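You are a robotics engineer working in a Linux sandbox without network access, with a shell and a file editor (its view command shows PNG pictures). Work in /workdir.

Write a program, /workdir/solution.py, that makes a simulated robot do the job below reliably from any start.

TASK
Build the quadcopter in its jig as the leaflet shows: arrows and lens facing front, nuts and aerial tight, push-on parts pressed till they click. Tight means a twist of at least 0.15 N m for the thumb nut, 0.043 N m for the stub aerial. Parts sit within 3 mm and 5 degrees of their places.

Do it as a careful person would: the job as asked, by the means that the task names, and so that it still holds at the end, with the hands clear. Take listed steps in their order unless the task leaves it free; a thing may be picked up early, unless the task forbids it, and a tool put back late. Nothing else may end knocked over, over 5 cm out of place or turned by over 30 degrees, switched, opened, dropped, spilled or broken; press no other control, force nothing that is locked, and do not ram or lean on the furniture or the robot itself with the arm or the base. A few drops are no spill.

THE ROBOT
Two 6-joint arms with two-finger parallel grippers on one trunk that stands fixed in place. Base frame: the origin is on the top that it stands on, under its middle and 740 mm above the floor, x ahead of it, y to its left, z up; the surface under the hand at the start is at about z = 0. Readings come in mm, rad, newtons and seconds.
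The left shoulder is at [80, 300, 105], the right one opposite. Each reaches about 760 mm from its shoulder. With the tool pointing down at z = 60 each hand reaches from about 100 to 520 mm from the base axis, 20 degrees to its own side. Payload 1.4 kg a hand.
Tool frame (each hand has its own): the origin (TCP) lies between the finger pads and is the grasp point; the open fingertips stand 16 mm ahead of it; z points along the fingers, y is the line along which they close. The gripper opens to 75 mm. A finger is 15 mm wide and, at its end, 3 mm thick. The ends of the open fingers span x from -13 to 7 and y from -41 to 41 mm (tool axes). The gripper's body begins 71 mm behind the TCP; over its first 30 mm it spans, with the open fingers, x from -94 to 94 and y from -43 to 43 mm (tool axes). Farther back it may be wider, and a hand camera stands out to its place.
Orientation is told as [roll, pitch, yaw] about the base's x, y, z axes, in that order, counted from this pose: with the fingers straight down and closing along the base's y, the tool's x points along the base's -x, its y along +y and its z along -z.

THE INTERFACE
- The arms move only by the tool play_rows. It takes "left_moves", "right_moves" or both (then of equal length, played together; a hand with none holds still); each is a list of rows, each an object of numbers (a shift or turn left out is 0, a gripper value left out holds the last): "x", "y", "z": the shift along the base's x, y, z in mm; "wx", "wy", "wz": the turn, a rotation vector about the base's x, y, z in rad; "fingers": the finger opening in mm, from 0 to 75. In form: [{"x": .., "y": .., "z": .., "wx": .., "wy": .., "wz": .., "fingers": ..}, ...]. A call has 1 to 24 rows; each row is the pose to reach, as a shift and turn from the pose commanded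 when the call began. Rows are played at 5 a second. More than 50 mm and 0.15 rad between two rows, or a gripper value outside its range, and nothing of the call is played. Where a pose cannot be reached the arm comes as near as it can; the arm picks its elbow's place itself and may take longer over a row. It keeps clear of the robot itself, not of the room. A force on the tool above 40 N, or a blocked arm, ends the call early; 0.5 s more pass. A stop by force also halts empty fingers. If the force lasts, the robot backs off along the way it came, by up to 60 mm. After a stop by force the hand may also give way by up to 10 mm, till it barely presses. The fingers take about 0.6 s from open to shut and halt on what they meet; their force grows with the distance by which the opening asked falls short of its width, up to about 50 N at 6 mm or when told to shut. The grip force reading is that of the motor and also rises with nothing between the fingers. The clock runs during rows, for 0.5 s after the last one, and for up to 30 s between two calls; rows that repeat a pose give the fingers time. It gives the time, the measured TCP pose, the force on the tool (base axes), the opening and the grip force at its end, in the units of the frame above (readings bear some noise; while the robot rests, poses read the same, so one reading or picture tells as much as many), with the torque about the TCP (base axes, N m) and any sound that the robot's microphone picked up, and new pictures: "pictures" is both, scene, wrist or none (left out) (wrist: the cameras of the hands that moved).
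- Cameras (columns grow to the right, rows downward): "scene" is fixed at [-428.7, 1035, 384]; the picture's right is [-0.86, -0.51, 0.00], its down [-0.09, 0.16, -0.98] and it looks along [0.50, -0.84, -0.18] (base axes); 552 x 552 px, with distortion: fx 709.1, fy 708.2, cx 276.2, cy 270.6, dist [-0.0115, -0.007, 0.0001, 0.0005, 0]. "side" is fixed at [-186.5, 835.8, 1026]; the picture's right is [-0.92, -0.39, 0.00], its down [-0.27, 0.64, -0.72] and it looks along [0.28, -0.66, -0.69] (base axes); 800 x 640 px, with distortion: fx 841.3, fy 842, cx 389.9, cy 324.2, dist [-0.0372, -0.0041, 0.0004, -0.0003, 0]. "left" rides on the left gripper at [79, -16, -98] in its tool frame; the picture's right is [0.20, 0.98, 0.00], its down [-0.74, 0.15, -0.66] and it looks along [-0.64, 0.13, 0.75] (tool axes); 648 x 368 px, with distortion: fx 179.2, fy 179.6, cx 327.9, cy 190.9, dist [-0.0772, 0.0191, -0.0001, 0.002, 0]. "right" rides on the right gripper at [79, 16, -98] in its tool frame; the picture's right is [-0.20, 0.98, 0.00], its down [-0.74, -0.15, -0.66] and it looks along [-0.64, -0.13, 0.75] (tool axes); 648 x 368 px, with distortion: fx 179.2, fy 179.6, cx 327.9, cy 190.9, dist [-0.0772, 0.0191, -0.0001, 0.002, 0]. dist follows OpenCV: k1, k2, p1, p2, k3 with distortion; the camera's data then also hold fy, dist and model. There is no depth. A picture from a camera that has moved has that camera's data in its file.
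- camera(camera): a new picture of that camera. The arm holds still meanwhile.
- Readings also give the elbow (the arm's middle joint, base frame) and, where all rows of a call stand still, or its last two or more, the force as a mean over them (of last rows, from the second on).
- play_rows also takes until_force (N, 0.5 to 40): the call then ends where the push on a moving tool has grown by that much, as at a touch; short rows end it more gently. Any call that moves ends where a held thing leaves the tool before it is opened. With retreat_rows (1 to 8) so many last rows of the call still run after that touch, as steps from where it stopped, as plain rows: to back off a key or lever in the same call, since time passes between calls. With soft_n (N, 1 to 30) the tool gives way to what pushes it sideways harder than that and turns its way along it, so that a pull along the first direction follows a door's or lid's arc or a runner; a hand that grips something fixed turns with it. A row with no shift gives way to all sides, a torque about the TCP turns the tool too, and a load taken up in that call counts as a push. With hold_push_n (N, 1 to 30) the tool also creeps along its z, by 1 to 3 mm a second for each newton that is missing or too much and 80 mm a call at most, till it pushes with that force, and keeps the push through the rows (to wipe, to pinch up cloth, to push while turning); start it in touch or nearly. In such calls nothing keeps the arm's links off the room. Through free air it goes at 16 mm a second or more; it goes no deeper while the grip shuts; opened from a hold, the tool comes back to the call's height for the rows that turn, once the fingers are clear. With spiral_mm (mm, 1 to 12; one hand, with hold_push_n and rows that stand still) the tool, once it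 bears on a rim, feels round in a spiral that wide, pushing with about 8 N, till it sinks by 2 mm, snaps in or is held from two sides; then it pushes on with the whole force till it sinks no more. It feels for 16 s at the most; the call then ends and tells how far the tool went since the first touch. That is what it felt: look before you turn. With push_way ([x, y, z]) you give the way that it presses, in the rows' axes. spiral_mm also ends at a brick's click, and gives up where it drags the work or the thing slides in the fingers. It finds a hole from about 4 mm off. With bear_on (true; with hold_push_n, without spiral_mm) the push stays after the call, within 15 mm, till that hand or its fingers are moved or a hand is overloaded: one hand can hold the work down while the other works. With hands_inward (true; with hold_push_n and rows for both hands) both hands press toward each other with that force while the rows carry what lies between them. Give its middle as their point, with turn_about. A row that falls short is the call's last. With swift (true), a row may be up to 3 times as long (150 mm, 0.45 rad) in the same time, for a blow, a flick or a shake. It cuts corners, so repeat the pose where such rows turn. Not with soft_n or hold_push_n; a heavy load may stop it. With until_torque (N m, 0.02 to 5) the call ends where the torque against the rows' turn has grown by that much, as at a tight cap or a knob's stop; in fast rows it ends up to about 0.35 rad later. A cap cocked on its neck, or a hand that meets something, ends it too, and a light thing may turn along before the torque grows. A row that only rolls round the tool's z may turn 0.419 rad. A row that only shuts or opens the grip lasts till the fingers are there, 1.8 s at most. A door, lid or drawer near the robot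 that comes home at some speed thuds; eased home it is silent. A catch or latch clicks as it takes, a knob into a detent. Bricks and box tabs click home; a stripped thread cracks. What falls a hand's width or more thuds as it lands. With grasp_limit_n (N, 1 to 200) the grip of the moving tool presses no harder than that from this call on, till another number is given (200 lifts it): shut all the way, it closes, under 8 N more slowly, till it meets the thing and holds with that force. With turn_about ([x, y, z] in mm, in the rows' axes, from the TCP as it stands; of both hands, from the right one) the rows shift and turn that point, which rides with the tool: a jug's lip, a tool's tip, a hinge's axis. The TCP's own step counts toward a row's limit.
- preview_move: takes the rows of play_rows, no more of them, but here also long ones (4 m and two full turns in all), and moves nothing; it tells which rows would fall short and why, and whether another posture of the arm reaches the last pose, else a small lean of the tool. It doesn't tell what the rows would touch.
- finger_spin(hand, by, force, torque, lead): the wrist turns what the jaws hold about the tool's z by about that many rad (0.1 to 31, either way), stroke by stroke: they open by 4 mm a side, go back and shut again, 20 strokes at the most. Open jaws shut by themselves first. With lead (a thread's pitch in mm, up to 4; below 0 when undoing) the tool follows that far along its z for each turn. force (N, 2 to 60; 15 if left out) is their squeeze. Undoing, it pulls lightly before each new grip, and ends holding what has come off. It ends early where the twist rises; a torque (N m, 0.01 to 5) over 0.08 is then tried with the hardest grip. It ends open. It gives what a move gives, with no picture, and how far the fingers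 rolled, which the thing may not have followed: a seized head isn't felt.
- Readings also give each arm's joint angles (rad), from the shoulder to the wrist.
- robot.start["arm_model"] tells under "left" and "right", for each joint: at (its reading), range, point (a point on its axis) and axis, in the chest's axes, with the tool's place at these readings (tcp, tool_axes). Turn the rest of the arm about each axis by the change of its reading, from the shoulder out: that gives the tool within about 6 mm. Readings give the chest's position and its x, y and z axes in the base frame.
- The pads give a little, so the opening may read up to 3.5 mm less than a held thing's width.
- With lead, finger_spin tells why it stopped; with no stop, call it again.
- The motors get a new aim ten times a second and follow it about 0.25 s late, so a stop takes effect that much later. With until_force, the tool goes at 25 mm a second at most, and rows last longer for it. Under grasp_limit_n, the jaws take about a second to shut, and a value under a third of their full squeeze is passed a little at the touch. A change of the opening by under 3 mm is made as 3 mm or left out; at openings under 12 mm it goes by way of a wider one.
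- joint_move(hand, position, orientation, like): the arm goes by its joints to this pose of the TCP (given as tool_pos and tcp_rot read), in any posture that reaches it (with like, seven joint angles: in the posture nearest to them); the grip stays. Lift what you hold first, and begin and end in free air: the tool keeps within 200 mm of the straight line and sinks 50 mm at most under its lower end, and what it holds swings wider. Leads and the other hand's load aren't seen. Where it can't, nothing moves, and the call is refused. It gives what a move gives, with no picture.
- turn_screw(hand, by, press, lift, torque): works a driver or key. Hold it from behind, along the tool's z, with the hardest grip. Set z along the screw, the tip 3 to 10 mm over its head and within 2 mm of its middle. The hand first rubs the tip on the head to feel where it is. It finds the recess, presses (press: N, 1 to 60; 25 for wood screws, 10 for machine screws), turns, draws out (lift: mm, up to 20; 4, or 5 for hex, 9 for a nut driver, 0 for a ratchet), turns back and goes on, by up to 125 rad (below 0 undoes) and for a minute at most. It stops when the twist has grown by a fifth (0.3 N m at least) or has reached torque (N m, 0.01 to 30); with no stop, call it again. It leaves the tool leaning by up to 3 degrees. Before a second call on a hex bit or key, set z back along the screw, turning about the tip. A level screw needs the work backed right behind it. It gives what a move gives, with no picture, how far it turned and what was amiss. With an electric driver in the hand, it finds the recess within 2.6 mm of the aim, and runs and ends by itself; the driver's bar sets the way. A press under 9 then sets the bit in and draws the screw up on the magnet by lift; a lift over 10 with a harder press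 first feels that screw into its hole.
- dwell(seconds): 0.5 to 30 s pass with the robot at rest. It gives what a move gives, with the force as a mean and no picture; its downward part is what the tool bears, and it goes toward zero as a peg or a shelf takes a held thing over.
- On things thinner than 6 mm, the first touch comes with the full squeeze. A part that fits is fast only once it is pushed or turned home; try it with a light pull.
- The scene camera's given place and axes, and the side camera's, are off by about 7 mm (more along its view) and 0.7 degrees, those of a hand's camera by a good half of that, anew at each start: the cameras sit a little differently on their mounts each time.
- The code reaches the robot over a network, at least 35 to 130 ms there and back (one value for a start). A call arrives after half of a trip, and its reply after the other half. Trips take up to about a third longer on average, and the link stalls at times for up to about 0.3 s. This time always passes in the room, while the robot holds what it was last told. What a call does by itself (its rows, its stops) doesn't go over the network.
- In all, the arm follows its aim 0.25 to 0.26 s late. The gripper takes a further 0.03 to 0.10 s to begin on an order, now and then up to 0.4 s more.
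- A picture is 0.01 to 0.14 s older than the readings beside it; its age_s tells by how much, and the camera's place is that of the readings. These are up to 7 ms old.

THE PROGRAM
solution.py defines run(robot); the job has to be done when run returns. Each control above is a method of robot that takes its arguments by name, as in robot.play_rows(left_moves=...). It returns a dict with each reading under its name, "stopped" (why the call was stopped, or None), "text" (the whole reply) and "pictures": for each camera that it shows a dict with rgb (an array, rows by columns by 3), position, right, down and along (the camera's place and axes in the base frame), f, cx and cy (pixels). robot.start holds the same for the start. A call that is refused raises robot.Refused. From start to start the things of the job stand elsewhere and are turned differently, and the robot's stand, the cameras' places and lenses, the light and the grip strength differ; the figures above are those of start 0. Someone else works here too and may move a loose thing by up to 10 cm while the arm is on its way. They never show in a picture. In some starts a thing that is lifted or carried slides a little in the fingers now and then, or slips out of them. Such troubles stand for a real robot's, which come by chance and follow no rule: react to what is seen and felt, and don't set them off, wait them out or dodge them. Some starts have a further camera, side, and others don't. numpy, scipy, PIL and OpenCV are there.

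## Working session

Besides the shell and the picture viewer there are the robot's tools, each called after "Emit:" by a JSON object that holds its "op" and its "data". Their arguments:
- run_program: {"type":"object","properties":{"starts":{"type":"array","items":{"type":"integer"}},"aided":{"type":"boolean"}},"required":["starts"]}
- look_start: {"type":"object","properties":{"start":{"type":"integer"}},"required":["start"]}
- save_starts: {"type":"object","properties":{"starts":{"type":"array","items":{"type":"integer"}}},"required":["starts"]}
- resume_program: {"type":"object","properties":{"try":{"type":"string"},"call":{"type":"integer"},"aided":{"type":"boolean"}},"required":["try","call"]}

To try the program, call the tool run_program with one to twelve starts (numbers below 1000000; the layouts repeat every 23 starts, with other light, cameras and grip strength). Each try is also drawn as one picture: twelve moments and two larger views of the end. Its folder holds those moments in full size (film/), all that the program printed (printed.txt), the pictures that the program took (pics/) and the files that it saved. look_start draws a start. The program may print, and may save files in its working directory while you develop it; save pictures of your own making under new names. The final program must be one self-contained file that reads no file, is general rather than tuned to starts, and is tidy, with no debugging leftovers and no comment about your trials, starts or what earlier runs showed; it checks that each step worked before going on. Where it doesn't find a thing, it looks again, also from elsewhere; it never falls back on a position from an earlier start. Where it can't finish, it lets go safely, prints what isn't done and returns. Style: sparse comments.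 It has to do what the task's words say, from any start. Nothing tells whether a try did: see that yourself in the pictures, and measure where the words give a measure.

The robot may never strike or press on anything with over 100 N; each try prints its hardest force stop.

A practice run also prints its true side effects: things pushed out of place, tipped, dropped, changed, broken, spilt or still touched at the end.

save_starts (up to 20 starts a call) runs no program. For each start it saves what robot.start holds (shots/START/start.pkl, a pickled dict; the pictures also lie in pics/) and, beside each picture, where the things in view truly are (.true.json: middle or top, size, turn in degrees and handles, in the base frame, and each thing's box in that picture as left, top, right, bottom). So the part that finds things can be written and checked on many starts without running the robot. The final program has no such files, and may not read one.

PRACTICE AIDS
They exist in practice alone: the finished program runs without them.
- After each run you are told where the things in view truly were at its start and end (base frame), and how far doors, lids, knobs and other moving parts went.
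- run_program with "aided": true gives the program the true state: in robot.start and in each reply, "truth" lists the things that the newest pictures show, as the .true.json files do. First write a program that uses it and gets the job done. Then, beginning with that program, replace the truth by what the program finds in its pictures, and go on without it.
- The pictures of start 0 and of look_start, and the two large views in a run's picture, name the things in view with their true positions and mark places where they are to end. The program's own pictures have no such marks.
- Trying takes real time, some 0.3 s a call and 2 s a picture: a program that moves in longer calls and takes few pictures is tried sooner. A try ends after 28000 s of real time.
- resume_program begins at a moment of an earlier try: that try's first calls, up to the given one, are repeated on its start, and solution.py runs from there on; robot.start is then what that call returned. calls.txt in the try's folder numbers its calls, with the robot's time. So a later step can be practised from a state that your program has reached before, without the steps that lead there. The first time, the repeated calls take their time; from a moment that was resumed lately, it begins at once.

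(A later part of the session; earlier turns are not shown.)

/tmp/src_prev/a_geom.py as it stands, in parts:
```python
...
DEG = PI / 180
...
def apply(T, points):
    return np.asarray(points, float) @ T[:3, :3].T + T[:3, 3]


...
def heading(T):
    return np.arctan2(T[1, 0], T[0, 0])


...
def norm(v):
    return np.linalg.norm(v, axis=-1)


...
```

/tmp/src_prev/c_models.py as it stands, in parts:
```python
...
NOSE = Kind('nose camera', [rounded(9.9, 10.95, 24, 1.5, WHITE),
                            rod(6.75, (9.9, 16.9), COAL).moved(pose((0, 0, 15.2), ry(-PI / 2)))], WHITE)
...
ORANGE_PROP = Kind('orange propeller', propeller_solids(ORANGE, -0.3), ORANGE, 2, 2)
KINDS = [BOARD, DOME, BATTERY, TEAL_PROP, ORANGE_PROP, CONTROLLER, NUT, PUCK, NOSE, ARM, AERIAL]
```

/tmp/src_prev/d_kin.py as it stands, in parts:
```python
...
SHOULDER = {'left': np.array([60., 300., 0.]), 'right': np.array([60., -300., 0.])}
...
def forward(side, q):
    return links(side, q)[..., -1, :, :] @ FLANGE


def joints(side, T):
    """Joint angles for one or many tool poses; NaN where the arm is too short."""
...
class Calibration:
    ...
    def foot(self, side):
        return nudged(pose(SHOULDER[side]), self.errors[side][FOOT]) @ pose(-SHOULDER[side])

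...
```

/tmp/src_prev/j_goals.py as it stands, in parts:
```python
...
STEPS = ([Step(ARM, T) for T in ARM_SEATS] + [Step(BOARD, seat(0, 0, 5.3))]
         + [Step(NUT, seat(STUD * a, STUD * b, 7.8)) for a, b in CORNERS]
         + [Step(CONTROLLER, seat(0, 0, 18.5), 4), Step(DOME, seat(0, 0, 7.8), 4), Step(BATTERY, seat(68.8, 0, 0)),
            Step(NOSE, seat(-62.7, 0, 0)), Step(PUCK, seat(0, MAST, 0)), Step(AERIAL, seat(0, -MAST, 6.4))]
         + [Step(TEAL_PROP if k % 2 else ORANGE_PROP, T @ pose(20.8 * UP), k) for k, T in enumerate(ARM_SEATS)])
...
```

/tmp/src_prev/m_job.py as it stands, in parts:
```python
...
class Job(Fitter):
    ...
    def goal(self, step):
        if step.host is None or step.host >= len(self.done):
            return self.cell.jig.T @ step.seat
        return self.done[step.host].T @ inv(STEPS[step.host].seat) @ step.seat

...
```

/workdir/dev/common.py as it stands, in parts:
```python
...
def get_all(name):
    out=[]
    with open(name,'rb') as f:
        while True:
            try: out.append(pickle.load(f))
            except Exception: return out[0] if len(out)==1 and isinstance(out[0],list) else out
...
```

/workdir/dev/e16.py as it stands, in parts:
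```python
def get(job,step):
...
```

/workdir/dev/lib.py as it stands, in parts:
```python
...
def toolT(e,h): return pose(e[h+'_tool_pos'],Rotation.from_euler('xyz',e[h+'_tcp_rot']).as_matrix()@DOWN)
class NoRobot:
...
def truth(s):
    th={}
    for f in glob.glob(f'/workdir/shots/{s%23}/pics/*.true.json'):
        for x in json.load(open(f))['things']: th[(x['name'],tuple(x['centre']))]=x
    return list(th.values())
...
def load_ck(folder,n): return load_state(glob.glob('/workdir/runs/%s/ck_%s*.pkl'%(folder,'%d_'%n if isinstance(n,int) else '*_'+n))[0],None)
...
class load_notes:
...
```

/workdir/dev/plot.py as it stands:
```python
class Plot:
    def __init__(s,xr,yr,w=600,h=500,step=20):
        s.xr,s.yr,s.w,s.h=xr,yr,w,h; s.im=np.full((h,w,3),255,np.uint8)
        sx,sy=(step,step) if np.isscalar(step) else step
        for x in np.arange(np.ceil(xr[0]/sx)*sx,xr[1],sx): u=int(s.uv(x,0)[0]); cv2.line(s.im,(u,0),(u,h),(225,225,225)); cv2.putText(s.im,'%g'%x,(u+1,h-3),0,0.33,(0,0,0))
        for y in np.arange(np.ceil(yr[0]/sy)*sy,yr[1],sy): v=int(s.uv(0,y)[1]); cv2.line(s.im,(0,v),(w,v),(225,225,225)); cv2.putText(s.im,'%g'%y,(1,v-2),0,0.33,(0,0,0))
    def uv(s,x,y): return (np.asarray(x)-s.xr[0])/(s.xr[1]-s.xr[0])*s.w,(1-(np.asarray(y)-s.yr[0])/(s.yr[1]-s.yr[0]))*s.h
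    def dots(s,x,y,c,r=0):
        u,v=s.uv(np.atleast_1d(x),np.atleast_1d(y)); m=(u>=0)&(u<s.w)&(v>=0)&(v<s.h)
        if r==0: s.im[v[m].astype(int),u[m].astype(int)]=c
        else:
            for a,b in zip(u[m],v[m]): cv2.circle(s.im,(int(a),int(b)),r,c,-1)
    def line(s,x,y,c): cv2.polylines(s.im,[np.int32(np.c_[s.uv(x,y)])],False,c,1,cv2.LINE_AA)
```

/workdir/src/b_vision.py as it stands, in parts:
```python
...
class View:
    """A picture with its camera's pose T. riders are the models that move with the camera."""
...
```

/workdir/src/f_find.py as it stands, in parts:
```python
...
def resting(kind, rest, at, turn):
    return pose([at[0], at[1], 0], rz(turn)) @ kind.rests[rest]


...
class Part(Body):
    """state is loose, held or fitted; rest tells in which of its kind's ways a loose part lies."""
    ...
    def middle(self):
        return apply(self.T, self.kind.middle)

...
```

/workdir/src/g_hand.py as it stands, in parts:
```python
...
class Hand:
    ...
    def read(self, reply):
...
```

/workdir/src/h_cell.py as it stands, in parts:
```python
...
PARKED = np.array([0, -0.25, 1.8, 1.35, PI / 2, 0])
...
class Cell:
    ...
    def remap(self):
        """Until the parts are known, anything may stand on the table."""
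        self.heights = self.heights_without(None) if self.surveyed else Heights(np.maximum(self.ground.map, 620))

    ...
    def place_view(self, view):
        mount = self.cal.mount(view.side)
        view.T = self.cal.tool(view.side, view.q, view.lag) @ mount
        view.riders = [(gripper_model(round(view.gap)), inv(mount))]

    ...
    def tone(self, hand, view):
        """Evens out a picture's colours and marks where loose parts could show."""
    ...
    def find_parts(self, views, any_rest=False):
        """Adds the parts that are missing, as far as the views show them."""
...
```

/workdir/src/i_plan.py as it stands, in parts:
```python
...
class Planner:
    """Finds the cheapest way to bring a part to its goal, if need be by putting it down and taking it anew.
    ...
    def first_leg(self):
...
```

```bash
cd /workdir && cat dev/lib.py dev/n.py dev/mk.sh /tmp/mk2.sh dev/mock.py /tmp/ed.py
```

```text
import glob as _g, os as _os
for f in sorted(_g.glob(_os.environ.get('SRC','/workdir/src')+'/[a-y]_*.py'))+['/workdir/dev/tools.py','/workdir/dev/plot.py']: exec(compile(open(f).read(),f,'exec'))
def toolT(e,h): return pose(e[h+'_tool_pos'],Rotation.from_euler('xyz',e[h+'_tcp_rot']).as_matrix()@DOWN)
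class NoRobot:
    start=pickle.load(open('/workdir/shots/0/start.pkl','rb'))
def truth(s):
    th={}
    for f in glob.glob(f'/workdir/shots/{s%23}/pics/*.true.json'):
        for x in json.load(open(f))['things']: th[(x['name'],tuple(x['centre']))]=x
    return list(th.values())
def load_layout(s):
    D=pickle.load(open(f'/workdir/dev/layout{s}.pkl','rb')); c=Cell(NoRobot()); c.cal.errors=D['errors']; c.jig=Body(JIG.model,D['jig'])
    c.table,c.table_turn,c.leaflet=D['table']; c.measured=c.surveyed=True
    K={k.name:k for k in KINDS}; c.parts=[Part(K[n],T,r) for n,r,T in D['parts']]
    for h in c.hands: h.q=h.aim=PARKED
    c.lay_ground(); return c
exec(compile(open('/workdir/dev/common.py').read(),'common','exec'))
_os.environ['NOPUT']='1'
def load_ck(folder,n): return load_state(glob.glob('/workdir/runs/%s/ck_%s*.pkl'%(folder,'%d_'%n if isinstance(n,int) else '*_'+n))[0],None)
def view_of(d,folder):
    v=object.__new__(View); d=dict({'gap':75},**d); v.riders=[]
    if 'raw' in d: v.exposure=Exposure(np.uint8(d.pop('raw')))
    else: v.exposure=Exposure(cv2.imread('/workdir/runs/%s/pics/%03d_%s.png'%(folder,d['call'],d['side']))[...,::-1].copy(),d.pop('gain'),d.pop('light'))
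    v.__dict__.update(d); v.riders=[(gripper_model(round(v.gap)),inv(MOUNT[v.side]))]; return v
class load_notes:
    def __init__(s,folder): s.folder=folder; s.L=get_all('/workdir/runs/%s/notes.pkl'%folder)
    def __len__(s): return len(s.L)
    def __getitem__(s,k): tag,d,b=s.L[k]; return tag,view_of(d,s.folder),b
def load_views(folder): return [view_of(d,folder) for d in get_all('/workdir/runs/%s/views.pkl'%folder)]
exec(open('dev/lib.py').read())
ims=[]; lab=[]; S=int(os.environ.get('S',2)); cache={}
def get(a):
    f,k=a.split(':')
    if f not in cache: cache[f]=load_notes(os.path.basename(sorted(glob.glob('runs/%s*'%f))[0]))
    return cache[f][int(k)]
for a in sys.argv[1:]:
    tag,v,bs=get(a); v.spread=None
    bodies=[Body(getattr(SHARED[n],'model',SHARED[n]),T) for n,T in bs]; v.riders=[(gripper_model(round(v.gap)),inv(MOUNT[v.side]))]
    e=fit([v],bodies,(1.5,))[0] if bodies else None
    crop=tuple(map(int,os.environ['CROP'].split(','))) if 'CROP' in os.environ else None
    if crop is None:
        uv=v.project(apply(bodies[0].T,bodies[0].model.corners)); m=(uv.min(0)+uv.max(0))/2; r=int(os.environ.get('R',70)); m=np.clip(m,r,v.size-r).astype(int); crop=(m[0]-r,m[1]-r,m[0]+r,m[1]+r)
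    if os.environ.get('BOTH') or os.environ.get('RAW'): ims.append(draw(v,None,S,crop)); lab.append(a+' '+tag)
    if not os.environ.get('RAW'): ims.append(draw(v,e,S,crop)); lab.append('%s %s %.2f'%(a,tag,bodies[0].support if bodies else 0))
montage(ims,int(os.environ.get('COLS',3)),labels=lab)
#!/bin/bash
cd /workdir; cat src/[a-y]_*.py dev/common.py "$@" > solution.py; python -m py_compile solution.py
#!/bin/bash
cd /workdir; export MOCK=1
(timeout 570 python -u dev/mock.py $1 $2 $3 > /tmp/m1.txt 2>&1 & timeout 570 python -u dev/mock.py $4 $5 $6 > /tmp/m2.txt 2>&1; wait)
for f in /tmp/m1.txt /tmp/m2.txt; do echo "--- $f"; grep -v '^\(jig\|held\|hover\|closed\|lined\|lowered\| stroke\|goal\|fitted\|down\|left\|measured\| push\|##\|Trying\|==\|rss\)' $f | cut -c1-150 | uniq -c | head -${N:-30}; done
exec(open('dev/lib.py').read()); exec(open('dev/full.py').read())
def cell_for(s):
    if s<8: return load_layout(s)
    c=load_state(glob.glob('runs/02[12]_start%d/ck_*_stock.pkl'%s)[0],None)
    for h in c.hands: h.q=h.aim=PARKED
    return c
class Mock:
    class Refused(Exception): pass
    def __init__(s,layout,seed,trouble):
        s.c=cell_for(layout); s.rng=np.random.default_rng(seed); s.p=trouble; s.t=0
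        s.S=pickle.load(open('shots/0/start.pkl','rb'))
        s.T={h:toolT(s.S,h) for h in SIDES}; s.cmd=dict(s.T); s.gap={h:75. for h in SIDES}; s.held={h:None for h in SIDES}; s.F={h:0 for h in SIDES}
        s.parts=s.c.parts; s.seats=[(st.kind,s.c.jig.T@st.seat) for st in STEPS]; s.rays={}
        for p in s.parts: p.turned=0; p.clicked=False; p.fine=skin(p.model.solids,2.5); p.stubborn=s.rng.random()<3*s.p
        s.start=s.reply(None,None,[])
    def reply(s,stopped,heard,pics):
        r=dict(time_s=s.t,stopped=stopped,heard=heard,text='',pictures={h:s.render(h) for h in pics})
        for h in SIDES:
            r.update({h+'_tool_pos':s.T[h][:3,3],h+'_tcp_rot':Rotation.from_matrix(s.T[h][:3,:3]@DOWN).as_euler('xyz'),h+'_finger_gap':s.gap[h],h+'_force':[0,0,s.F[h]],h+'_torque':[0,0,0]})
        return r
    def true(s,h):
        return s.c.cal.tool(h,joints(h,s.T[h]))
    def render(s,h):
        pic=dict(s.S['pictures'][h]); v=View(pic,np.eye(4))
        if h not in s.rays: s.rays[h]=np.float32(v.rays(grid((0,0),v.size,1))).reshape(368,648,3)
        tool=s.true(h); v.T=tool@MOUNT[h]; R=s.rays[h]@np.float32(v.T[:3,:3].T); eye=v.T[:3,3]
        P=np.float32(eye)+R*(-np.float32(eye[2])/np.minimum(R[...,2],-0.02))[...,None]
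        im=np.where((s.c.off_table(P).max(-1)<0)[...,None],np.float32(TABLE),np.float32([150,130,110]))
        L=P[...,:2]@rz(s.c.table_turn)[:2,:2]; f,lo,hi=s.c.leaflet
        im[(L[...,0]>f)&(L[...,0]<f+200)&(L[...,1]>lo)&(L[...,1]<hi)]=(200,195,185)
        depth=np.full((368,648),1e5)
        for b in [s.c.jig,*s.parts,Body(gripper_model(round(s.gap[h])),tool)]:
            loc=apply(inv(v.T)@b.T,b.model.corners)
            if loc[:,2].max()<5: continue
            uv=v.pixels(loc); a=np.clip(uv.min(0)-6,0,v.size).astype(int); e=np.clip(uv.max(0)+6,0,v.size).astype(int)
            if (e<=a).any(): continue
            for y in range(a[1],e[1],40):
                sl=np.s_[y:min(y+40,e[1]),a[0]:e[0]]; w,_,d,col=v.trace([b],np.float64(R[sl].reshape(-1,3))); sh=depth[sl].shape
                m=d.reshape(sh)<depth[sl]; depth[sl][m]=d.reshape(sh)[m]; im[sl][m]=col.reshape(*sh,3)[m]
        pic['rgb']=np.uint8(np.clip(cv2.GaussianBlur(im,(0,0),0.7)+s.rng.normal(0,1.5,im.shape[:2])[...,None],0,255)); return pic
    def seat_of(s,p):
        for k,T in s.seats:
            if k is p.kind and norm((p.T-T)[:2,3])<4 and p.T[2,3]<T[2,3]+25: return T
    def drop(s,p):
        T=s.seat_of(p)
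        if T is not None:
            p.T=shifted(p.T,T[:3,3]-p.T[:3,3]+UP*(p.kind in PUSHED and not p.clicked)); return
        if abs(p.middle()-s.c.jig.T[:3,3])[:2].max()<120: p.T=shifted(p.T,np.r_[s.free_spot(p.middle(),200)-p.middle()[:2],0])
        r=int(np.argmax([max(X[2,:3]@p.T[2,:3] for X in ([T] if p.kind.fold else [T@pose(R=rz(a)) for a in np.arange(24)*PI/12])) for T in p.kind.rests]))
        if p.kind.fold: turn=heading(p.T@inv(p.kind.rests[r]))
        else: turn=np.arctan2(p.T[1,2],p.T[0,2])-np.arctan2(p.kind.rests[r][1,2],p.kind.rests[r][0,2])
        p.T=resting(p.kind,r,p.middle(),turn)
    def free_spot(s,at,r):
        for _ in range(500):
            x=at[:2]+s.rng.uniform(-r,r,2)
            if abs(x-s.c.jig.T[:2,3]).max()>135 and 130<x[0]<430 and abs(x[1])<300 and min(norm(x-q.middle()[:2]) for q in s.parts)>55: return x
        return at[:2]
    def play_rows(s,pictures='none',swift=False,until_torque=None,**moves):
        (name,rows),=moves.items(); h=name[:-6]; assert 1<=len(rows)<=24
        steps=np.array([[0]*6]+[[r[k] for k in ROW_KEYS] for r in rows]); k=3 if swift else 1
        for a,b in zip(steps,steps[1:]):
            if norm(b[:3]-a[:3])>50*k or norm(rotvec(rot(b[3:])@rot(a[3:]).T))>0.15*k: print('MOCK refused',a,b); raise s.Refused('too long')
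        T0,stopped,heard=s.cmd[h],None,None
        for row,st in zip(rows,steps[1:]):
            s.t+=0.2; before=s.T[h]; s.cmd[h]=s.T[h]=nudged(T0,st); s.F[h]=0
            q=joints(h,s.T[h])
            if not slack(q)>-0.03: print('MOCK out of range',q); s.cmd[h]=s.T[h]=before; stopped='blocked'; break
            tool=s.true(h)
            if s.held[h]:
                p,G=s.held[h]; T=s.seat_of(p); p.T=tool@G
                if T is None: pen=-apply(p.T,p.model.corners)[:,2].min()
                else:
                    th=THREADS.get(p.kind); pen=T[2,3]-p.T[2,3]+(max(th.length-p.turned*th.pitch/2/PI,0) if th else 1.2*(p.kind in PUSHED and not p.clicked))
                    if th and pen>-2:
                        p.turned+=max(-gap_between(s.T[h],before)[5],0)
                        if until_torque and p.turned*th.pitch/2/PI>th.length+p.stubborn*1.25*th.length: stopped='torque'
                    if p.kind in PUSHED and not p.clicked and pen*0.6>15 and not p.stubborn: p.clicked=True; heard='snap'
                if pen>0:
                    s.T[h]=shifted(s.T[h],pen*UP); s.F[h]=0.6*pen
                    if pen>4 and p.kind not in THREADS: s.T[h]=before
                    p.T=s.true(h)@G
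                elif pen<-30 and T is None and s.rng.random()<s.p/40: print('MOCK slip',p.kind.name); s.held[h]=None; s.gap[h]=0.; s.drop(p); stopped='slipped'
            elif s.gap[h]<9:
                for p in s.parts:
                    pen=p.T[2,3]+p.model.corners[:,2].max()-apply(tool,[0,0,15.8])[2]
                    if p.kind in PUSHED and s.seat_of(p) is not None and norm((p.T[:3,3]-apply(s.c.cal.tool(h,joints(h,before)),[0,0,15.8]))[:2])<8 and pen>0:
                        s.T[h]=before if pen>3 else shifted(s.T[h],pen*UP); s.F[h]=0.6*pen
                        if pen*0.6>15 and not p.clicked: p.clicked=True; heard='snap'
            if 'fingers' in row:
                g=row['fingers']; assert 0<=g<=75
                if s.held[h] and g>s.gap[h]: p=s.held[h][0]; s.held[h]=None; s.drop(p)
                elif g<s.gap[h] and not s.held[h]:
                    for p in s.parts:
                        L=apply(inv(tool)@p.T,p.fine); L=L[(abs(L[:,0])<6.5)&(L[:,2]<15.8)&(L[:,2]>-12)&(abs(L[:,1])<s.gap[h]/2)]
                        if len(L)>3 and np.ptp(L[:,1])>g+1:
                            p.T=shifted(p.T,-tool[:3,1]*(L[:,1].min()+L[:,1].max())/2); g=np.ptp(L[:,1])-1.2; s.held[h]=p,inv(tool)@p.T; break
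                    if g>9 and not s.held[h] and s.rng.random()<s.p:
                        p=min((p for p in s.parts if s.seat_of(p) is None),key=lambda p:norm(p.middle()-tool[:3,3]))
                        p.T=shifted(p.T,np.r_[s.free_spot(p.middle(),80)-p.middle()[:2],0]); print('MOCK moved',p.kind.name)
                if not s.held[h] or g>0: s.gap[h]=g
            if stopped: s.cmd[h]=s.T[h]; break
        s.t+=0.6
        return s.reply(stopped,heard,[h]*(pictures=='wrist'))
_init=Exception.__init__
def _fi(self,*a): _init(self,*a); print('   FAULT',a,' < '.join('%s:%d'%(f.name,f.lineno) for f in traceback.extract_stack()[-2:-7:-1]))
Fault.__init__=_fi
if __name__=='__main__':
    m=Mock(int(sys.argv[1]),int(sys.argv[2]),float(sys.argv[3])); os.makedirs('/tmp/mock',exist_ok=True); os.chdir('/tmp/mock'); print('rss',rss())
    finish_run(Job(Cell(Counted(m))))
    print('unseated',[p.kind.name for p in m.parts if m.seat_of(p) is None],'unclicked',[p.kind.name for p in m.parts if p.kind in PUSHED and not p.clicked])
def sub(f,a,b,n=1):
    s=open('/workdir/src/'+f).read(); assert s.count(a)>=1,(f,a); assert n!=1 or s.count(a)==1,(f,a,s.count(a)); open('/workdir/src/'+f,'w').write(s.replace(a,b))
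def cut(f,a,b,new):
    s=open('/workdir/src/'+f).read(); assert s.count(a)==1,(f,a,s.count(a)); i=s.index(a); j=len(s) if b is None else s.index(b,i+1); open('/workdir/src/'+f,'w').write(s[:i]+new+s[j:])
```

```bash
cd /workdir && cat > /tmp/a.py <<'E'
exec(open('dev/lib.py').read())
c=load_ck('035_start55','s0')
for p in c.parts: print(p.kind.name,p.middle().round(),p.rest,round(heading(p.T)/DEG))
print([ (x['name'],x['centre'],x.get('yaw')) for x in truth(55) if 'nose' in x['name']])
print(c.table,c.table_turn/DEG,c.leaflet, apply(c.cal.foot('left'),SHOULDER['left']))
E
python /tmp/a.py; ls runs/035_start55/pics/*.png | tail -8; tail -12 runs/035_start55/calls.txt | cut -c1-150; python - <<'E'
import cv2,glob,numpy as np
fs=sorted(glob.glob('/workdir/runs/035_start55/pics/*.png'))[-4:]
ims=[cv2.imread(f) for f in fs]
while len(ims)<4: ims.append(ims[0]*0)
cv2.imwrite('/workdir/pics/a.png',np.vstack([np.hstack(ims[:2]),np.hstack(ims[2:])]))
E
```

```text
power board [166.  61.   3.] 0 72
battery [428. 364.  13.] 0 124
dome cover [ 160. -322.   20.] 0 0
teal propeller [319. -70.   7.] 0 113
teal propeller [227. -54.   7.] 0 171
orange propeller [ 395. -150.    7.] 0 80
orange propeller [ 287. -181.    7.] 0 170
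flight controller [ 391. -270.    4.] 0 -115
thumb nut [263. 320.  12.] 0 -2
thumb nut [403. 429.  12.] 0 0
thumb nut [267. 407.  12.] 0 0
thumb nut [265. 457.  12.] 0 0
positioning puck [ 451. -367.   12.] 1 171
stub aerial [353. 354.  20.] 0 0
motor arm [163. 239.   7.] 0 -77
motor arm [361. 251.   7.] 0 -56
motor arm [232. 253.   7.] 0 98
motor arm [666. 382.   7.] 0 -56
nose camera [ 69. 459.  12.] 0 4
[('nose camera', [71.0, 454.0, 12.0], -83.0)]
[[ -20 -434]
 [ 730  522]] 0.0 (np.int64(514), np.int64(-122), np.int64(302)) [ 44.83 299.62  -0.56]
runs/035_start55/pics/082_left.png
runs/035_start55/pics/085_left.png
runs/035_start55/pics/088_right.png
runs/035_start55/pics/091_right.png
runs/035_start55/pics/093_right.png
runs/035_start55/pics/097_left.png
runs/035_start55/pics/100_left.png
runs/035_start55/pics/104_left.png
70 192.3 s play_rows
71 195.0 s play_rows
72 196.0 s play_rows
73 202.4 s play_rows
74 205.2 s play_rows
75 205.9 s play_rows
76 207.4 s play_rows
77 209.4 s play_rows
78 210.1 s play_rows
79 212.4 s play_rows
80 214.3 s play_rows
81 215.1 s play_rows
```

View /workdir/pics/a.png

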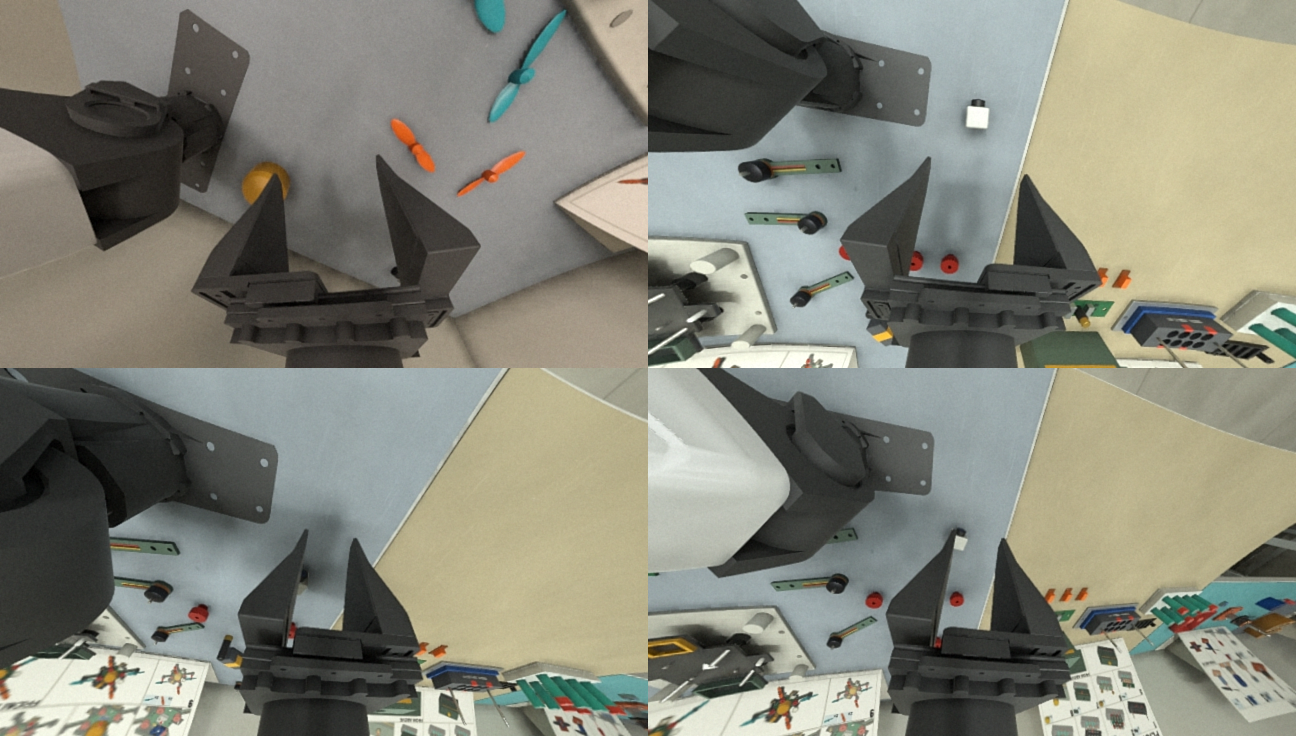

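```bash
cd /workdir && ls runs/035_start55/pics/*.png | xargs -n1 basename | tr '\n' ' '; head -8 runs/035_start55/calls.txt; python - <<'E'
import os
os.chdir('/workdir')
exec(open('dev/lib.py').read())
N=load_notes('035_start55'); print(N.L[0][1]['call'])
E
```

```text
000_left.png 000_right.png 000_scene.png 000_side.png 005_left.png 009_left.png 012_left.png 016_left.png 020_left.png 023_left.png 027_left.png 030_left.png 032_right.png 036_right.png 039_right.png 043_right.png 046_right.png 048_right.png 051_right.png 054_right.png 056_left.png 059_left.png 061_left.png 064_left.png 068_right.png 070_right.png 073_right.png 075_right.png 080_left.png 082_left.png 085_left.png 088_right.png 091_right.png 093_right.png 097_left.png 100_left.png 104_left.png 1 2.4 s play_rows
2 4.3 s play_rows
3 8.0 s play_rows
4 8.8 s play_rows
5 15.8 s play_rows
6 18.9 s play_rows
7 19.7 s play_rows
8 22.1 s play_rows
78
```

```bash
cd /workdir && cat > /tmp/a.py <<'E'
exec(open('dev/lib.py').read())
import json
F='035_start55'; c=load_ck(F,'s0'); P=get_all('runs/%s/plays.pkl'%F)
def mk(name,call):
    j=json.load(open('runs/%s/pics/%s.json'%(F,name))); j['rgb']=cv2.imread('runs/%s/pics/%s.png'%(F,name))[...,::-1].copy()
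    p=[p for p in P if p['n']==call][0]; v=View(j,np.eye(4)); v.side,v.q,v.lag,v.gap=p['side'],p['q'],0,p['gap']; c.place_view(v); c.tone(c.hands[0],v); return v
vs=[mk('100_left',78),mk('104_left',81)]
c.parts=[p for p in c.parts if p.kind is not NOSE]
for n in (1,2):
    c.find_parts(vs[:n],True)
    print([(p.middle().round(),p.rest,round(heading(p.T)/DEG),p.support,p.match,p.shown) for p in c.parts if p.kind is NOSE])
print([T[2,:3].round(2) for T in NOSE.rests])
c.remap(); job=Job(c); part=[p for p in c.parts if p.kind is NOSE][0]
for r in range(len(NOSE.rests)):
  for turn in (0,45,90):
    part.T,part.rest=resting(NOSE,r,(145,440),turn*DEG),r; t=time.time()
    leg=Planner(c,part,job.goal(STEPS[12])).first_leg(); print(r,turn,leg and (round(leg.cost,1),leg.hand.side,leg.rest,leg.last),round(time.time()-t,1))
E
python /tmp/a.py
```

```text
[]
[(array([146., 444.,  11.]), 1, -3, np.float64(0.6881923918019681), np.float64(0.580990555811836), np.float64(0.6859504132231405))]
[array([0., 0., 1.]), array([-0., -1., -0.]), array([-0.,  1., -0.]), array([-1.,  0.,  0.]), array([-0.,  0., -1.]), array([0.73, 0.  , 0.68]), array([1., 0., 0.])]
0 0 (np.float64(0.3), 'left', np.int64(0), np.True_) 0.0
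0 45 (np.float64(16.8), 'left', np.int64(0), np.True_) 0.5
0 90 (np.float64(0.7), 'left', np.int64(0), np.True_) 0.0
1 0 None 1.6
1 45 None 2.5
1 90 None 2.1
2 0 None 1.7
2 45 None 2.4
2 90 None 2.1
3 0 None 2.9
3 45 None 1.9
3 90 None 2.0
4 0 None 7.4
4 45 None 6.7
4 90 None 7.3
5 0 (np.float64(6.1), 'left', np.int64(0), np.False_) 1.6
5 45 (np.float64(11.4), 'left', np.int64(5), np.False_) 2.1
5 90 (np.float64(6.1), 'left', np.int64(0), np.False_) 1.5
6 0 None 3.2
6 45 None 2.2
6 90 None 2.6
```

```bash
cd /workdir && grep -c "slipped" runs/03[0-5]_*/log.txt | grep -v ":0"; grep -h "slid [3-9]\.\|slid [1-9][0-9]\." runs/034_*/log.txt | wc -l; grep -h "Trying again\|While rec\|GIVEUP" runs/034_*/log.txt | sed 's/[0-9]\+ mm/N mm/' | sort | uniq -c | sort -rn | head -40; grep -c '^== ' runs/034_*/log.txt
```

```text
runs/034_start34/log.txt:1
runs/034_start36/log.txt:1
8
     86 Trying again: something has been moved.
     17 While recovering: the right arm was held up on its way.
     14 Trying again: the right arm was held up on its way.
     12 Trying again: the dome cover does not go into its place.
      7 Trying again: the left arm was held up on its way.
      6 !!!! GIVEUP the thumb nut could not be fitted
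      5 Trying again: the left hand has met something.
      4 While recovering: the left arm was held up on its way.
      4 Trying again: the right hand has met something.
      4 Trying again: the positioning puck does not go into its place.
      4 Trying again: the nose camera does not go into its place.
      4 Trying again: the fingers have shut on N mm, which is not the thumb nut.
      4 !!!! GIVEUP the teal propeller is not home
      3 While recovering: there is no place to put the flight controller down.
      2 Trying again: the motor arm has slipped out.
      1 Trying again: there is no place to put the flight controller down.
      1 Trying again: the teal propeller does not go into its place.
      1 Trying again: the stub aerial does not go into its place.
      1 Trying again: the dome cover has slid in the fingers.
      1 Trying again: the battery does not go into its place.
      1 Trying again: a move was refused: row 1 steps farther than a row can; nothing moved.
      1 !!!! GIVEUP the thumb nut could not be made fast
      1 !!!! GIVEUP the positioning puck is not home
      1 !!!! GIVEUP the orange propeller is not home
      1 !!!! GIVEUP the nose camera is not home
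      1 !!!! GIVEUP the flight controller could not be put down
      1 !!!! GIVEUP the dome cover could not be fitted
      1 !!!! GIVEUP the battery could not be fitted
      1 !!!! GIVEUP no thumb nut is to be found
      1 !!!! GIVEUP no stub aerial is to be found
      1 !!!! GIVEUP no orange propeller is to be found
runs/034_start24/log.txt:34
runs/034_start27/log.txt:0
runs/034_start28/log.txt:67
runs/034_start29/log.txt:0
runs/034_start30/log.txt:29
runs/034_start31/log.txt:0
runs/034_start32/log.txt:0
runs/034_start33/log.txt:65
runs/034_start34/log.txt:14
runs/034_start35/log.txt:0
runs/034_start36/log.txt:70
runs/034_start37/log.txt:0
```

```bash
cd /workdir && cat > /tmp/rests.py <<'E'
exec(open('dev/lib.py').read())
c=load_ck('035_start49','s0'); job=Job(c); rng=np.random.default_rng(0)
for h in c.hands: h.q=h.aim=PARKED
c.parts=c.parts[::3]
for kind in KINDS:
    if len(sys.argv)>1 and not any(a in kind.name for a in sys.argv[1:]) or kind is ORANGE_PROP: continue
    step=[s for s in STEPS if s.kind is kind][0]
    for r,T in enumerate(kind.rests):
        if r==0: continue
        out=[]; t=time.time()
        for at in ((190,140),(300,-260),(350,260)):
            part=Part(kind,resting(kind,r,at,rng.uniform(0,7)),r); keep=c.parts; c.parts=[p for p in keep if norm(p.middle()[:2]-at)>90]+[part]; c.remap()
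            leg=Planner(c,part,job.goal(step)).first_leg(); c.parts=keep
            out.append('%.0f>%d'%(leg.cost,leg.rest) if leg else '-')
        print(kind.name,r,T[2,:3].round(2),'h %.1f'%apply(T,kind.middle)[2],out,'%.0fs'%(time.time()-t),flush=True)
E
(python /tmp/rests.py board dome batt prop flight > /tmp/r1.txt & python /tmp/rests.py nut puck nose arm aerial > /tmp/r2.txt; wait); cat /tmp/r1.txt /tmp/r2.txt
```

```text
power board 1 [-0.35  0.   -0.94] h 15.0 ['-', '-', '-'] 3s
power board 2 [ 0.37  0.   -0.93] h 15.2 ['-', '-', '-'] 3s
dome cover 1 [-0.  0. -1.] h 20.0 ['-', '-', '-'] 16s
dome cover 2 [1. 0. 0.] h 27.6 ['-', '-', '-'] 14s
battery 1 [-0.  0. -1.] h 12.4 ['19>3', '20>3', '19>3'] 25s
battery 2 [-1.  0.  0.] h 14.6 ['-', '-', '-'] 10s
battery 3 [-0.  1. -0.] h 28.0 ['10>0', '14>3', '14>3'] 5s
teal propeller 1 [-0.01  0.99 -0.14] h 6.8 ['-', '-', '-'] 2s
teal propeller 2 [-0.1   0.6  -0.79] h 8.5 ['-', '-', '-'] 2s
teal propeller 3 [-0.  0. -1.] h 10.1 ['-', '-', '-'] 16s
flight controller 1 [ 0.04  0.   -1.  ] h 4.9 ['-', '-', '-'] 19s
flight controller 2 [-1.  0.  0.] h 15.9 ['-', '-', '-'] 13s
flight controller 3 [-0.  1. -0.] h 16.0 ['-', '-', '-'] 14s
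flight controller 4 [-0. -1. -0.] h 16.0 ['-', '-', '-'] 15s
flight controller 5 [1. 0. 0.] h 16.1 ['-', '-', '-'] 13s
thumb nut 1 [-0.  0. -1.] h 6.9 ['-', '-', '-'] 9s
thumb nut 2 [0.85 0.   0.52] h 12.1 ['9>0', '9>0', '9>0'] 6s
positioning puck 1 [0.99 0.   0.17] h 12.0 ['8>0', '9>0', '13>1'] 6s
positioning puck 2 [-0.  0. -1.] h 13.7 ['-', '-', '-'] 49s
positioning puck 3 [ 0.71  0.   -0.71] h 17.5 ['14>1', '14>1', '14>1'] 9s
nose camera 1 [-0. -1. -0.] h 11.0 ['-', '-', '-'] 9s
nose camera 2 [-0.  1. -0.] h 11.0 ['-', '-', '-'] 10s
nose camera 3 [-1.  0.  0.] h 11.1 ['-', '-', '-'] 12s
nose camera 4 [-0.  0. -1.] h 11.7 ['-', '-', '-'] 30s
nose camera 5 [0.73 0.   0.68] h 14.1 ['6>0', '6>0', '6>0'] 5s
nose camera 6 [1. 0. 0.] h 15.7 ['-', '-', '-'] 12s
motor arm 1 [ 0.05  1.   -0.05] h 11.3 ['-', '-', '-'] 2s
motor arm 2 [ 0.05 -1.   -0.05] h 11.3 ['-', '-', '-'] 2s
motor arm 3 [ 0.15  0.66 -0.74] h 13.6 ['-', '-', '-'] 2s
motor arm 4 [ 0.15 -0.66 -0.74] h 13.6 ['-', '-', '-'] 2s
motor arm 5 [ 0.26  0.   -0.97] h 15.4 ['-', '-', '-'] 14s
stub aerial 1 [ 1.    0.   -0.03] h 6.8 ['16>1', '16>1', '12>0'] 5s
stub aerial 2 [-0.  0. -1.] h 21.8 ['-', '-', '-'] 44s
```

```bash
cd /workdir && for s in 34 36; do grep -B7 -A9 "slipped" runs/034_start$s/log.txt | cut -c1-200; echo ------; done; grep -B2 -A1 "slid [3-9]\.\|slid [1-9][0-9]\." runs/034_*/log.txt | cut -c1-200 | head -50
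```

```text
then [-0.55  0.74  0.84  1.45  1.94 -1.38]
missing []
## step 0 call 61 cpu 78
== motor arm [196. 122.] right last cost 2.5 pen 0.0 tilt 9/9 t 186.1
hover #0 sup 0.48 ext 481 match 0.23 shown 0.99 [-1.1 -0.2  0.   0.   0.   0.6] gap 30.4 F [ 0.3  0.2 -0.2]
closed #1 sup 0.51 ext 277 match 0.01 shown 0.66 [ 0.5  0.3  0.   0.   0.  -0.1] gap 15.1 F [0.4 1.3 1.7] [ 0.1 -0.1 -0.8 -0.1  0.   0.4]
goal [470.6  -2.3  30. ]
Trying again: the motor arm has slipped out.
== motor arm [362. 152.] right last cost 3.7 pen 0.0 tilt 18/18 t 255.7
slow  [0.69 0.81 0.95 1.23 1.2  1.6 ] [0.69 0.83 0.92 1.25 1.2  1.6 ]
then [0.69 0.81 0.95 1.24 1.2  1.6 ]
hover #2 sup 0.62 ext 450 match 0.19 shown 1.00 [-0.2  0.4  0.   0.  -0.   0.3] gap 29.9 F [ 0.3 -0.4 -0.1]
closed #3 sup 0.62 ext 256 match 0.05 shown 0.68 [ 1.2  0.7  0.   0.   0.  -0.4] gap 15.0 F [0.2 0.1 0.3] [-0.2  0.8 -1.6  0.   0.1  0.1]
goal [470.6  -2.3  30. ]
jig #4 sup 0.65 ext 2228 [-0.3 -0.3  0.2 -0.  -0.1 -0. ] [ 0.2 -0.2  0.  -0.   0.   0. ]
held #5 sup 0.63 ext 229 match 0.12 shown 0.68 [ 0.   0.   0.1 -0.  -0.   0. ] [0.69 0.61] slid 0.0
jig #6 sup 0.65 ext 2246 [ 0.1 -0.4  0.3 -0.1 -0.1 -0.1] [ 0.1 -0.2  0.   0.   0.  -0. ]
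------
then [-0.12  1.05  0.56  1.48  1.61  1.99]
hover #25 sup 0.79 ext 667 match 0.46 shown 1.00 [ 0.1  0.2  0.  -0.   0.  -0.3] gap 30.1 F [-0.9  1.1  0.8]
blocked [-2.6  0.9  2.5 -0.1  0.8  0.1] gap 30.1 F [-3.6  0.4 -0.9] 
Trying again: the left hand has met something.
== motor arm [606. 314.] left via cost 11.4 pen 0.0 tilt 0/0 t 581.2
hover #26 sup 0.80 ext 655 match 0.44 shown 1.00 [-0.1 -0.6  0.  -0.   0.   0.1] gap 30.1 F [-1.8  0.4  0.6]
closed #27 sup 0.75 ext 723 match 0.41 shown 0.99 [ 2.  -0.7  0.  -0.   0.  -0.5] gap 14.9 F [0.5 0.  0.6] [-1.6  0.3 -2.1 -0.   0.3  0.2]
Trying again: the motor arm has slipped out.
== motor arm [606. 312.] left via cost 7.9 pen 0.0 tilt 27/27 t 605.2
slow  [-0.12  0.88  0.77  1.45  1.62  2.  ] [-0.12  0.86  0.8   1.43  1.62  2.  ]
then [-0.12  0.88  0.77  1.46  1.62  2.  ]
slow  [-0.11  0.91  0.83  1.12  1.21 -1.08] [-0.11  0.89  0.87  1.1   1.21 -1.08]
then [-0.11  0.91  0.83  1.13  1.21 -1.08]
hover #28 sup 0.74 ext 463 match 0.45 shown 1.00 [ 0.   2.3  0.   0.  -0.   0.5] gap 30.1 F [ 0.8  0.4 -0.2]
blocked [ 2.8 -0.2  4.8 -0.  -0.6  0.1] gap 30.1 F [-3.4  0.3 -0.9] 
Trying again: the left hand has met something.
== motor arm [606. 313.] left via cost 13.0 pen 0.0 tilt 0/0 t 636.2
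------
runs/034_start24/log.txt-hover #78 sup 0.59 ext 235 match 0.70 shown 1.00 [ 1.6  2.1  0.  -0.   0.  -0.2] gap 68.8 F [ 2.1  0.8 -0.3]
runs/034_start24/log.txt-closed #79 sup 0.37 ext 233 match 0.68 shown 1.00 [-2.5  0.   0.   0.  -0.  -0. ] gap 54.0 F [-2.4  0.1 -1.1] [ 0.  -0.8 -1.8  0.1 -0.   0. ]
runs/034_start24/log.txt:held #80 sup 0.93 ext 247 match 0.65 shown 1.00 [ 1.  -0.1  4.6 -3.7  0.5 -1.4] [0.72 1.14 1.12 1.13 1.03 0.79] slid 6.6
runs/034_start24/log.txt-held #81 sup 0.94 ext 247 match 0.64 shown 1.00 [ 0.   0.   0.1 -0.   0.  -0. ] [1.26 1.15] slid 0.0
--
runs/034_start28/log.txt-goal [371.5 -78.   37.8]
runs/034_start28/log.txt-jig #91 sup 0.38 ext 465 [-0.8  0.7 -0.  -0.1 -0.   0. ] [-0.1  0.4  0.   0.  -0.  -0.6]
runs/034_start28/log.txt:held #92 sup 0.55 ext 243 match 0.37 shown 1.00 [-0.3 -1.   2.1  1.   0.1 -0.8] [0.61 0.61 0.59 0.59 0.37 0.5 ] slid 3.0
runs/034_start28/log.txt-Trying again: the dome cover has slid in the fingers.
--
runs/034_start28/log.txt-held up stops so far: 2, the hardest at 46 N [ 0.21 -0.    2.3   1.06  1.76 -1.26] [ 0.3  -0.06  2.2   0.96  1.58 -1.28]
runs/034_start28/log.txt-While recovering: the right arm was held up on its way.
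runs/034_start28/log.txt:held #93 sup 0.41 ext 222 match 0.43 shown 1.00 [ 0.3  5.4  2.   5.2 -0.1  0.1] [0.3  0.48 0.5  0.42 0.46 0.35] slid 6.9
runs/034_start28/log.txt-held #94 sup 0.78 ext 229 match 0.55 shown 1.00 [ 0.1 -0.1  0.   0.   0.  -0. ] [1.06 0.94] slid 0.0
--
runs/034_start28/log.txt-held up stops so far: 2, the hardest at 46 N [ 1.04  0.3   1.9   0.36  1.26 -0.46] [ 1.03  0.26  1.9   0.37  1.26 -0.46]
runs/034_start28/log.txt-While recovering: the right arm was held up on its way.
runs/034_start28/log.txt:held #370 sup 0.78 ext 227 match 0.44 shown 0.99 [-0.3 -2.8  0.7  0.2 -0.3 -0.9] [0.85 0.87 0.83 0.88 0.52 0.41] slid 3.3
runs/034_start28/log.txt-held #371 sup 0.79 ext 226 match 0.43 shown 0.99 [-0. -0.  0.  0. -0. -0.] [1.   0.88] slid 0.0
--
runs/034_start28/log.txt-hover #487 sup 0.60 ext 106 match 0.58 shown 1.00 [-2.3  3.1  0.  -0.  -0.   0.6] gap 27.0 F [-0.1 -0.7  0.6]
runs/034_start28/log.txt-closed #488 sup 0.22 ext 41 match 0.31 shown 0.87 [-0.   0.1  0.  -0.  -0.  -0.8] gap 12.0 F [ 0.5 -1.   2.4] [ 1.   1.1 -0.8  0.2 -0.3  0. ]
runs/034_start28/log.txt:held #489 sup 0.64 ext 31 match 0.63 shown 0.87 [ 1.5  5.1  0.8  9.8 -1.3 -0.6] [0.58 0.81 0.5  0.83 0.3  0.2 ] slid 5.6
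runs/034_start28/log.txt-held #490 sup 0.71 ext 29 match 0.56 shown 0.87 [ 0.  0. -0. -0.  0. -0.] [0.99 0.83] slid 0.0
--
runs/034_start30/log.txt-closed #57 sup 0.78 ext 152 match 0.42 shown 0.96 [ 0.1 -0.1  0.   0.   0.  -0.3] gap 24.5 F [-0.4  0.1 -0.1] [ 0.6  0.3  0.8  0.1 -0.5 -0.1]
runs/034_start30/log.txt-held #58 sup 0.78 ext 153 match 0.42 shown 0.96 [-0. -0.  0.  0.  0. -0.] [0.99 0.87] slid 0.0
runs/034_start30/log.txt:held #59 sup 0.73 ext 145 match 0.24 shown 0.93 [ 0.   0.8  1.7 -4.8  3.6  0.6] [0.44 0.73 0.72 0.65 0.67 0.44] slid 4.0
runs/034_start30/log.txt-held #60 sup 0.78 ext 145 match 0.40 shown 0.93 [-0.  0.  0. -0. -0.  0.] [0.98 0.88] slid 0.0
--
runs/034_start30/log.txt-hover #130 sup 0.09 ext 107 match 0.49 shown 1.00 [-0.2  4.2 -0.  -0.  -0.   0.8] gap 40.1 F [-0.6  0.   1.6]
runs/034_start30/log.txt-closed #131 sup 0.24 ext 94 match 0.04 shown 0.97 [ 0.1 -0.1  0.   0.   0.  -0.4] gap 24.1 F [0.4 1.  0.4] [-1.2  2.4 -2.2  0.6  0.4 -0.1]
runs/034_start30/log.txt:held #132 sup 0.76 ext 84 match 0.74 shown 0.97 [-0.2  4.7 -0.6  5.3 -1.5 -0.8] [0.6  0.99 1.01 0.83 0.64 0.62] slid 5.0
runs/034_start30/log.txt-held #133 sup 0.76 ext 86 match 0.74 shown 0.97 [-0.  0. -0. -0. -0. -0.] [1.13 1.02] slid 0.0
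--
runs/034_start34/log.txt-hover #88 sup 0.64 ext 320 match 0.47 shown 1.00 [ 3.3  1.7  0.   0.  -0.   0.6] gap 52.7 F [ 0.7  0.3 -0.1]
runs/034_start34/log.txt-closed #89 sup 0.17 ext 260 match 0.34 shown 0.96 [ 1.3  1.6  0.  -0.   0.  -1. ] gap 31.1 F [-1.  -0.4 -1.1] [-0.9  1.  -4.1  0.3  0.5 -0.1]
runs/034_start34/log.txt:held #90 sup 0.35 ext 154 match 0.51 shown 0.98 [-2.1 -0.4  0.6 -1.8 10.7 -0.3] [0.3  0.34 0.26 0.48 0.19 0.36] slid 5.0
runs/034_start34/log.txt-Trying again: there is no place to put the flight controller down.
```

```bash
cd /workdir && cat > /tmp/a.py <<'E'
exec(open('dev/lib.py').read())
for F in ('034_start34','034_start36'):
    P=get_all('runs/%s/plays.pkl'%F)
    for i,p in enumerate(P):
        if i and p['gap']<3 and P[i-1]['gap']>10 and not p['fingers'] and p['side']==P[i-1]['side']:
            for x in P[i-2:i+2]: print(F,x['n'],x['t'],forward(x['side'],x['q0'])[:3,3].round(),forward(x['side'],x['q'])[:3,3].round(),len(x['aims']),x['gap'],x['stopped'],x['said'][:200])
E
python /tmp/a.py; grep -l -i "slip\|left the tool\|thud" runs/0[0-3]*/log.txt runs/0[0-3]*/printed.txt 2>/dev/null
```

```text
034_start34 73 238.0 [245.  99.  20.] [245.  99.  20.] 1 15.1 None 
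034_start34 74 239.7 [245.  99.  20.] [246.  99.  38.] 3 15.1 None 
034_start34 76 242.7 [275.  81.  46.] [275.  81.  46.] 1 0.0 None 
034_start34 77 249.0 [275.  81.  46.] [255.  41.  98.] 5 0.0 None 
034_start36 246 601.6 [583. 274.  20.] [584. 274.  20.] 3 14.9 None 
034_start36 247 602.6 [584. 274.  20.] [584. 274.  20.] 1 14.9 None 
034_start36 249 605.2 [584. 274.  45.] [585. 273.  45.] 1 0.0 None 
034_start36 250 608.6 [585. 273.  45.] [560. 275.  72.] 4 0.0 None 
runs/034_start34/log.txt
runs/034_start36/log.txt
```

```bash
cd /workdir && grep -B12 -A1 "ValueError" runs/035_start60/log.txt | cut -c1-200 | head -50; head -3 runs/035_start50/log.txt runs/035_start61/log.txt; python - <<'E'
import os
os.chdir('/workdir')
exec(open('dev/lib.py').read())
S=NoRobot.start; print([k for k in S]); print(S['left_joint angles'], joints('left',toolT(S,'left')))
E
```

```text
           ~~~~~~~~~~~~~~^^^^^^^^^^^^^^^^^^^^^^^^^^^^^^^^^^^^^^^^^^^^^^^^^^^^^^^^^^^^^^^^^^^^^^^
                          + 0.1 * abs(q - hand.q).max(1, initial=0))
                          ^^^^^^^^^^^^^^^^^^^^^^^^^^^^^^^^^^^^^^^^^^
  File "solution.py", line 1332, in look_from
    if self.route(hand, postures[k]):
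       ~~~~~~~~~~^^^^^^^^^^^^^^^^^^^
  File "solution.py", line 1288, in route
    if self.clear_way(hand, starts[i], ends[j]):
       ~~~~~~~~~~~~~~^^^^^^^^^^^^^^^^^^^^^^^^^^
  File "solution.py", line 1258, in clear_way
    return self.room(hand, np.linspace(a, b, int(abs(b - a).max() / 0.025) + 3), extra).min() > least
                                             ~~~^^^^^^^^^^^^^^^^^^^^^^^^^^
ValueError: cannot convert float NaN to integer
END t 451 cpu 34 rss 260
==> runs/035_start50/log.txt <==
missing ['nose camera']
## step 0 call 100 t 279 cpu 85 rss 278
== nose camera left False 5.3

==> runs/035_start61/log.txt <==
missing []
## step 0 call 89 t 254 cpu 71 rss 269
== nose camera left True 6.0
['stopped', 'text', 'time_s', 'left_tool_pos', 'left_tcp_rot', 'left_force', 'left_torque', 'left_finger_gap', 'left_finger_force', 'left_joint angles', 'left_elbow', 'right_tool_pos', 'right_tcp_rot', 'right_force', 'right_torque', 'right_finger_gap', 'right_finger_force', 'right_joint angles', 'right_elbow', 'chest position', 'chest axes', 'pictures', 'arm_model']
[0.007, 0.447, 0.0, 1.34, 1.37, 1.566, 0.007] [-0.01  0.45  1.34  1.37  1.58 -0.01]
```

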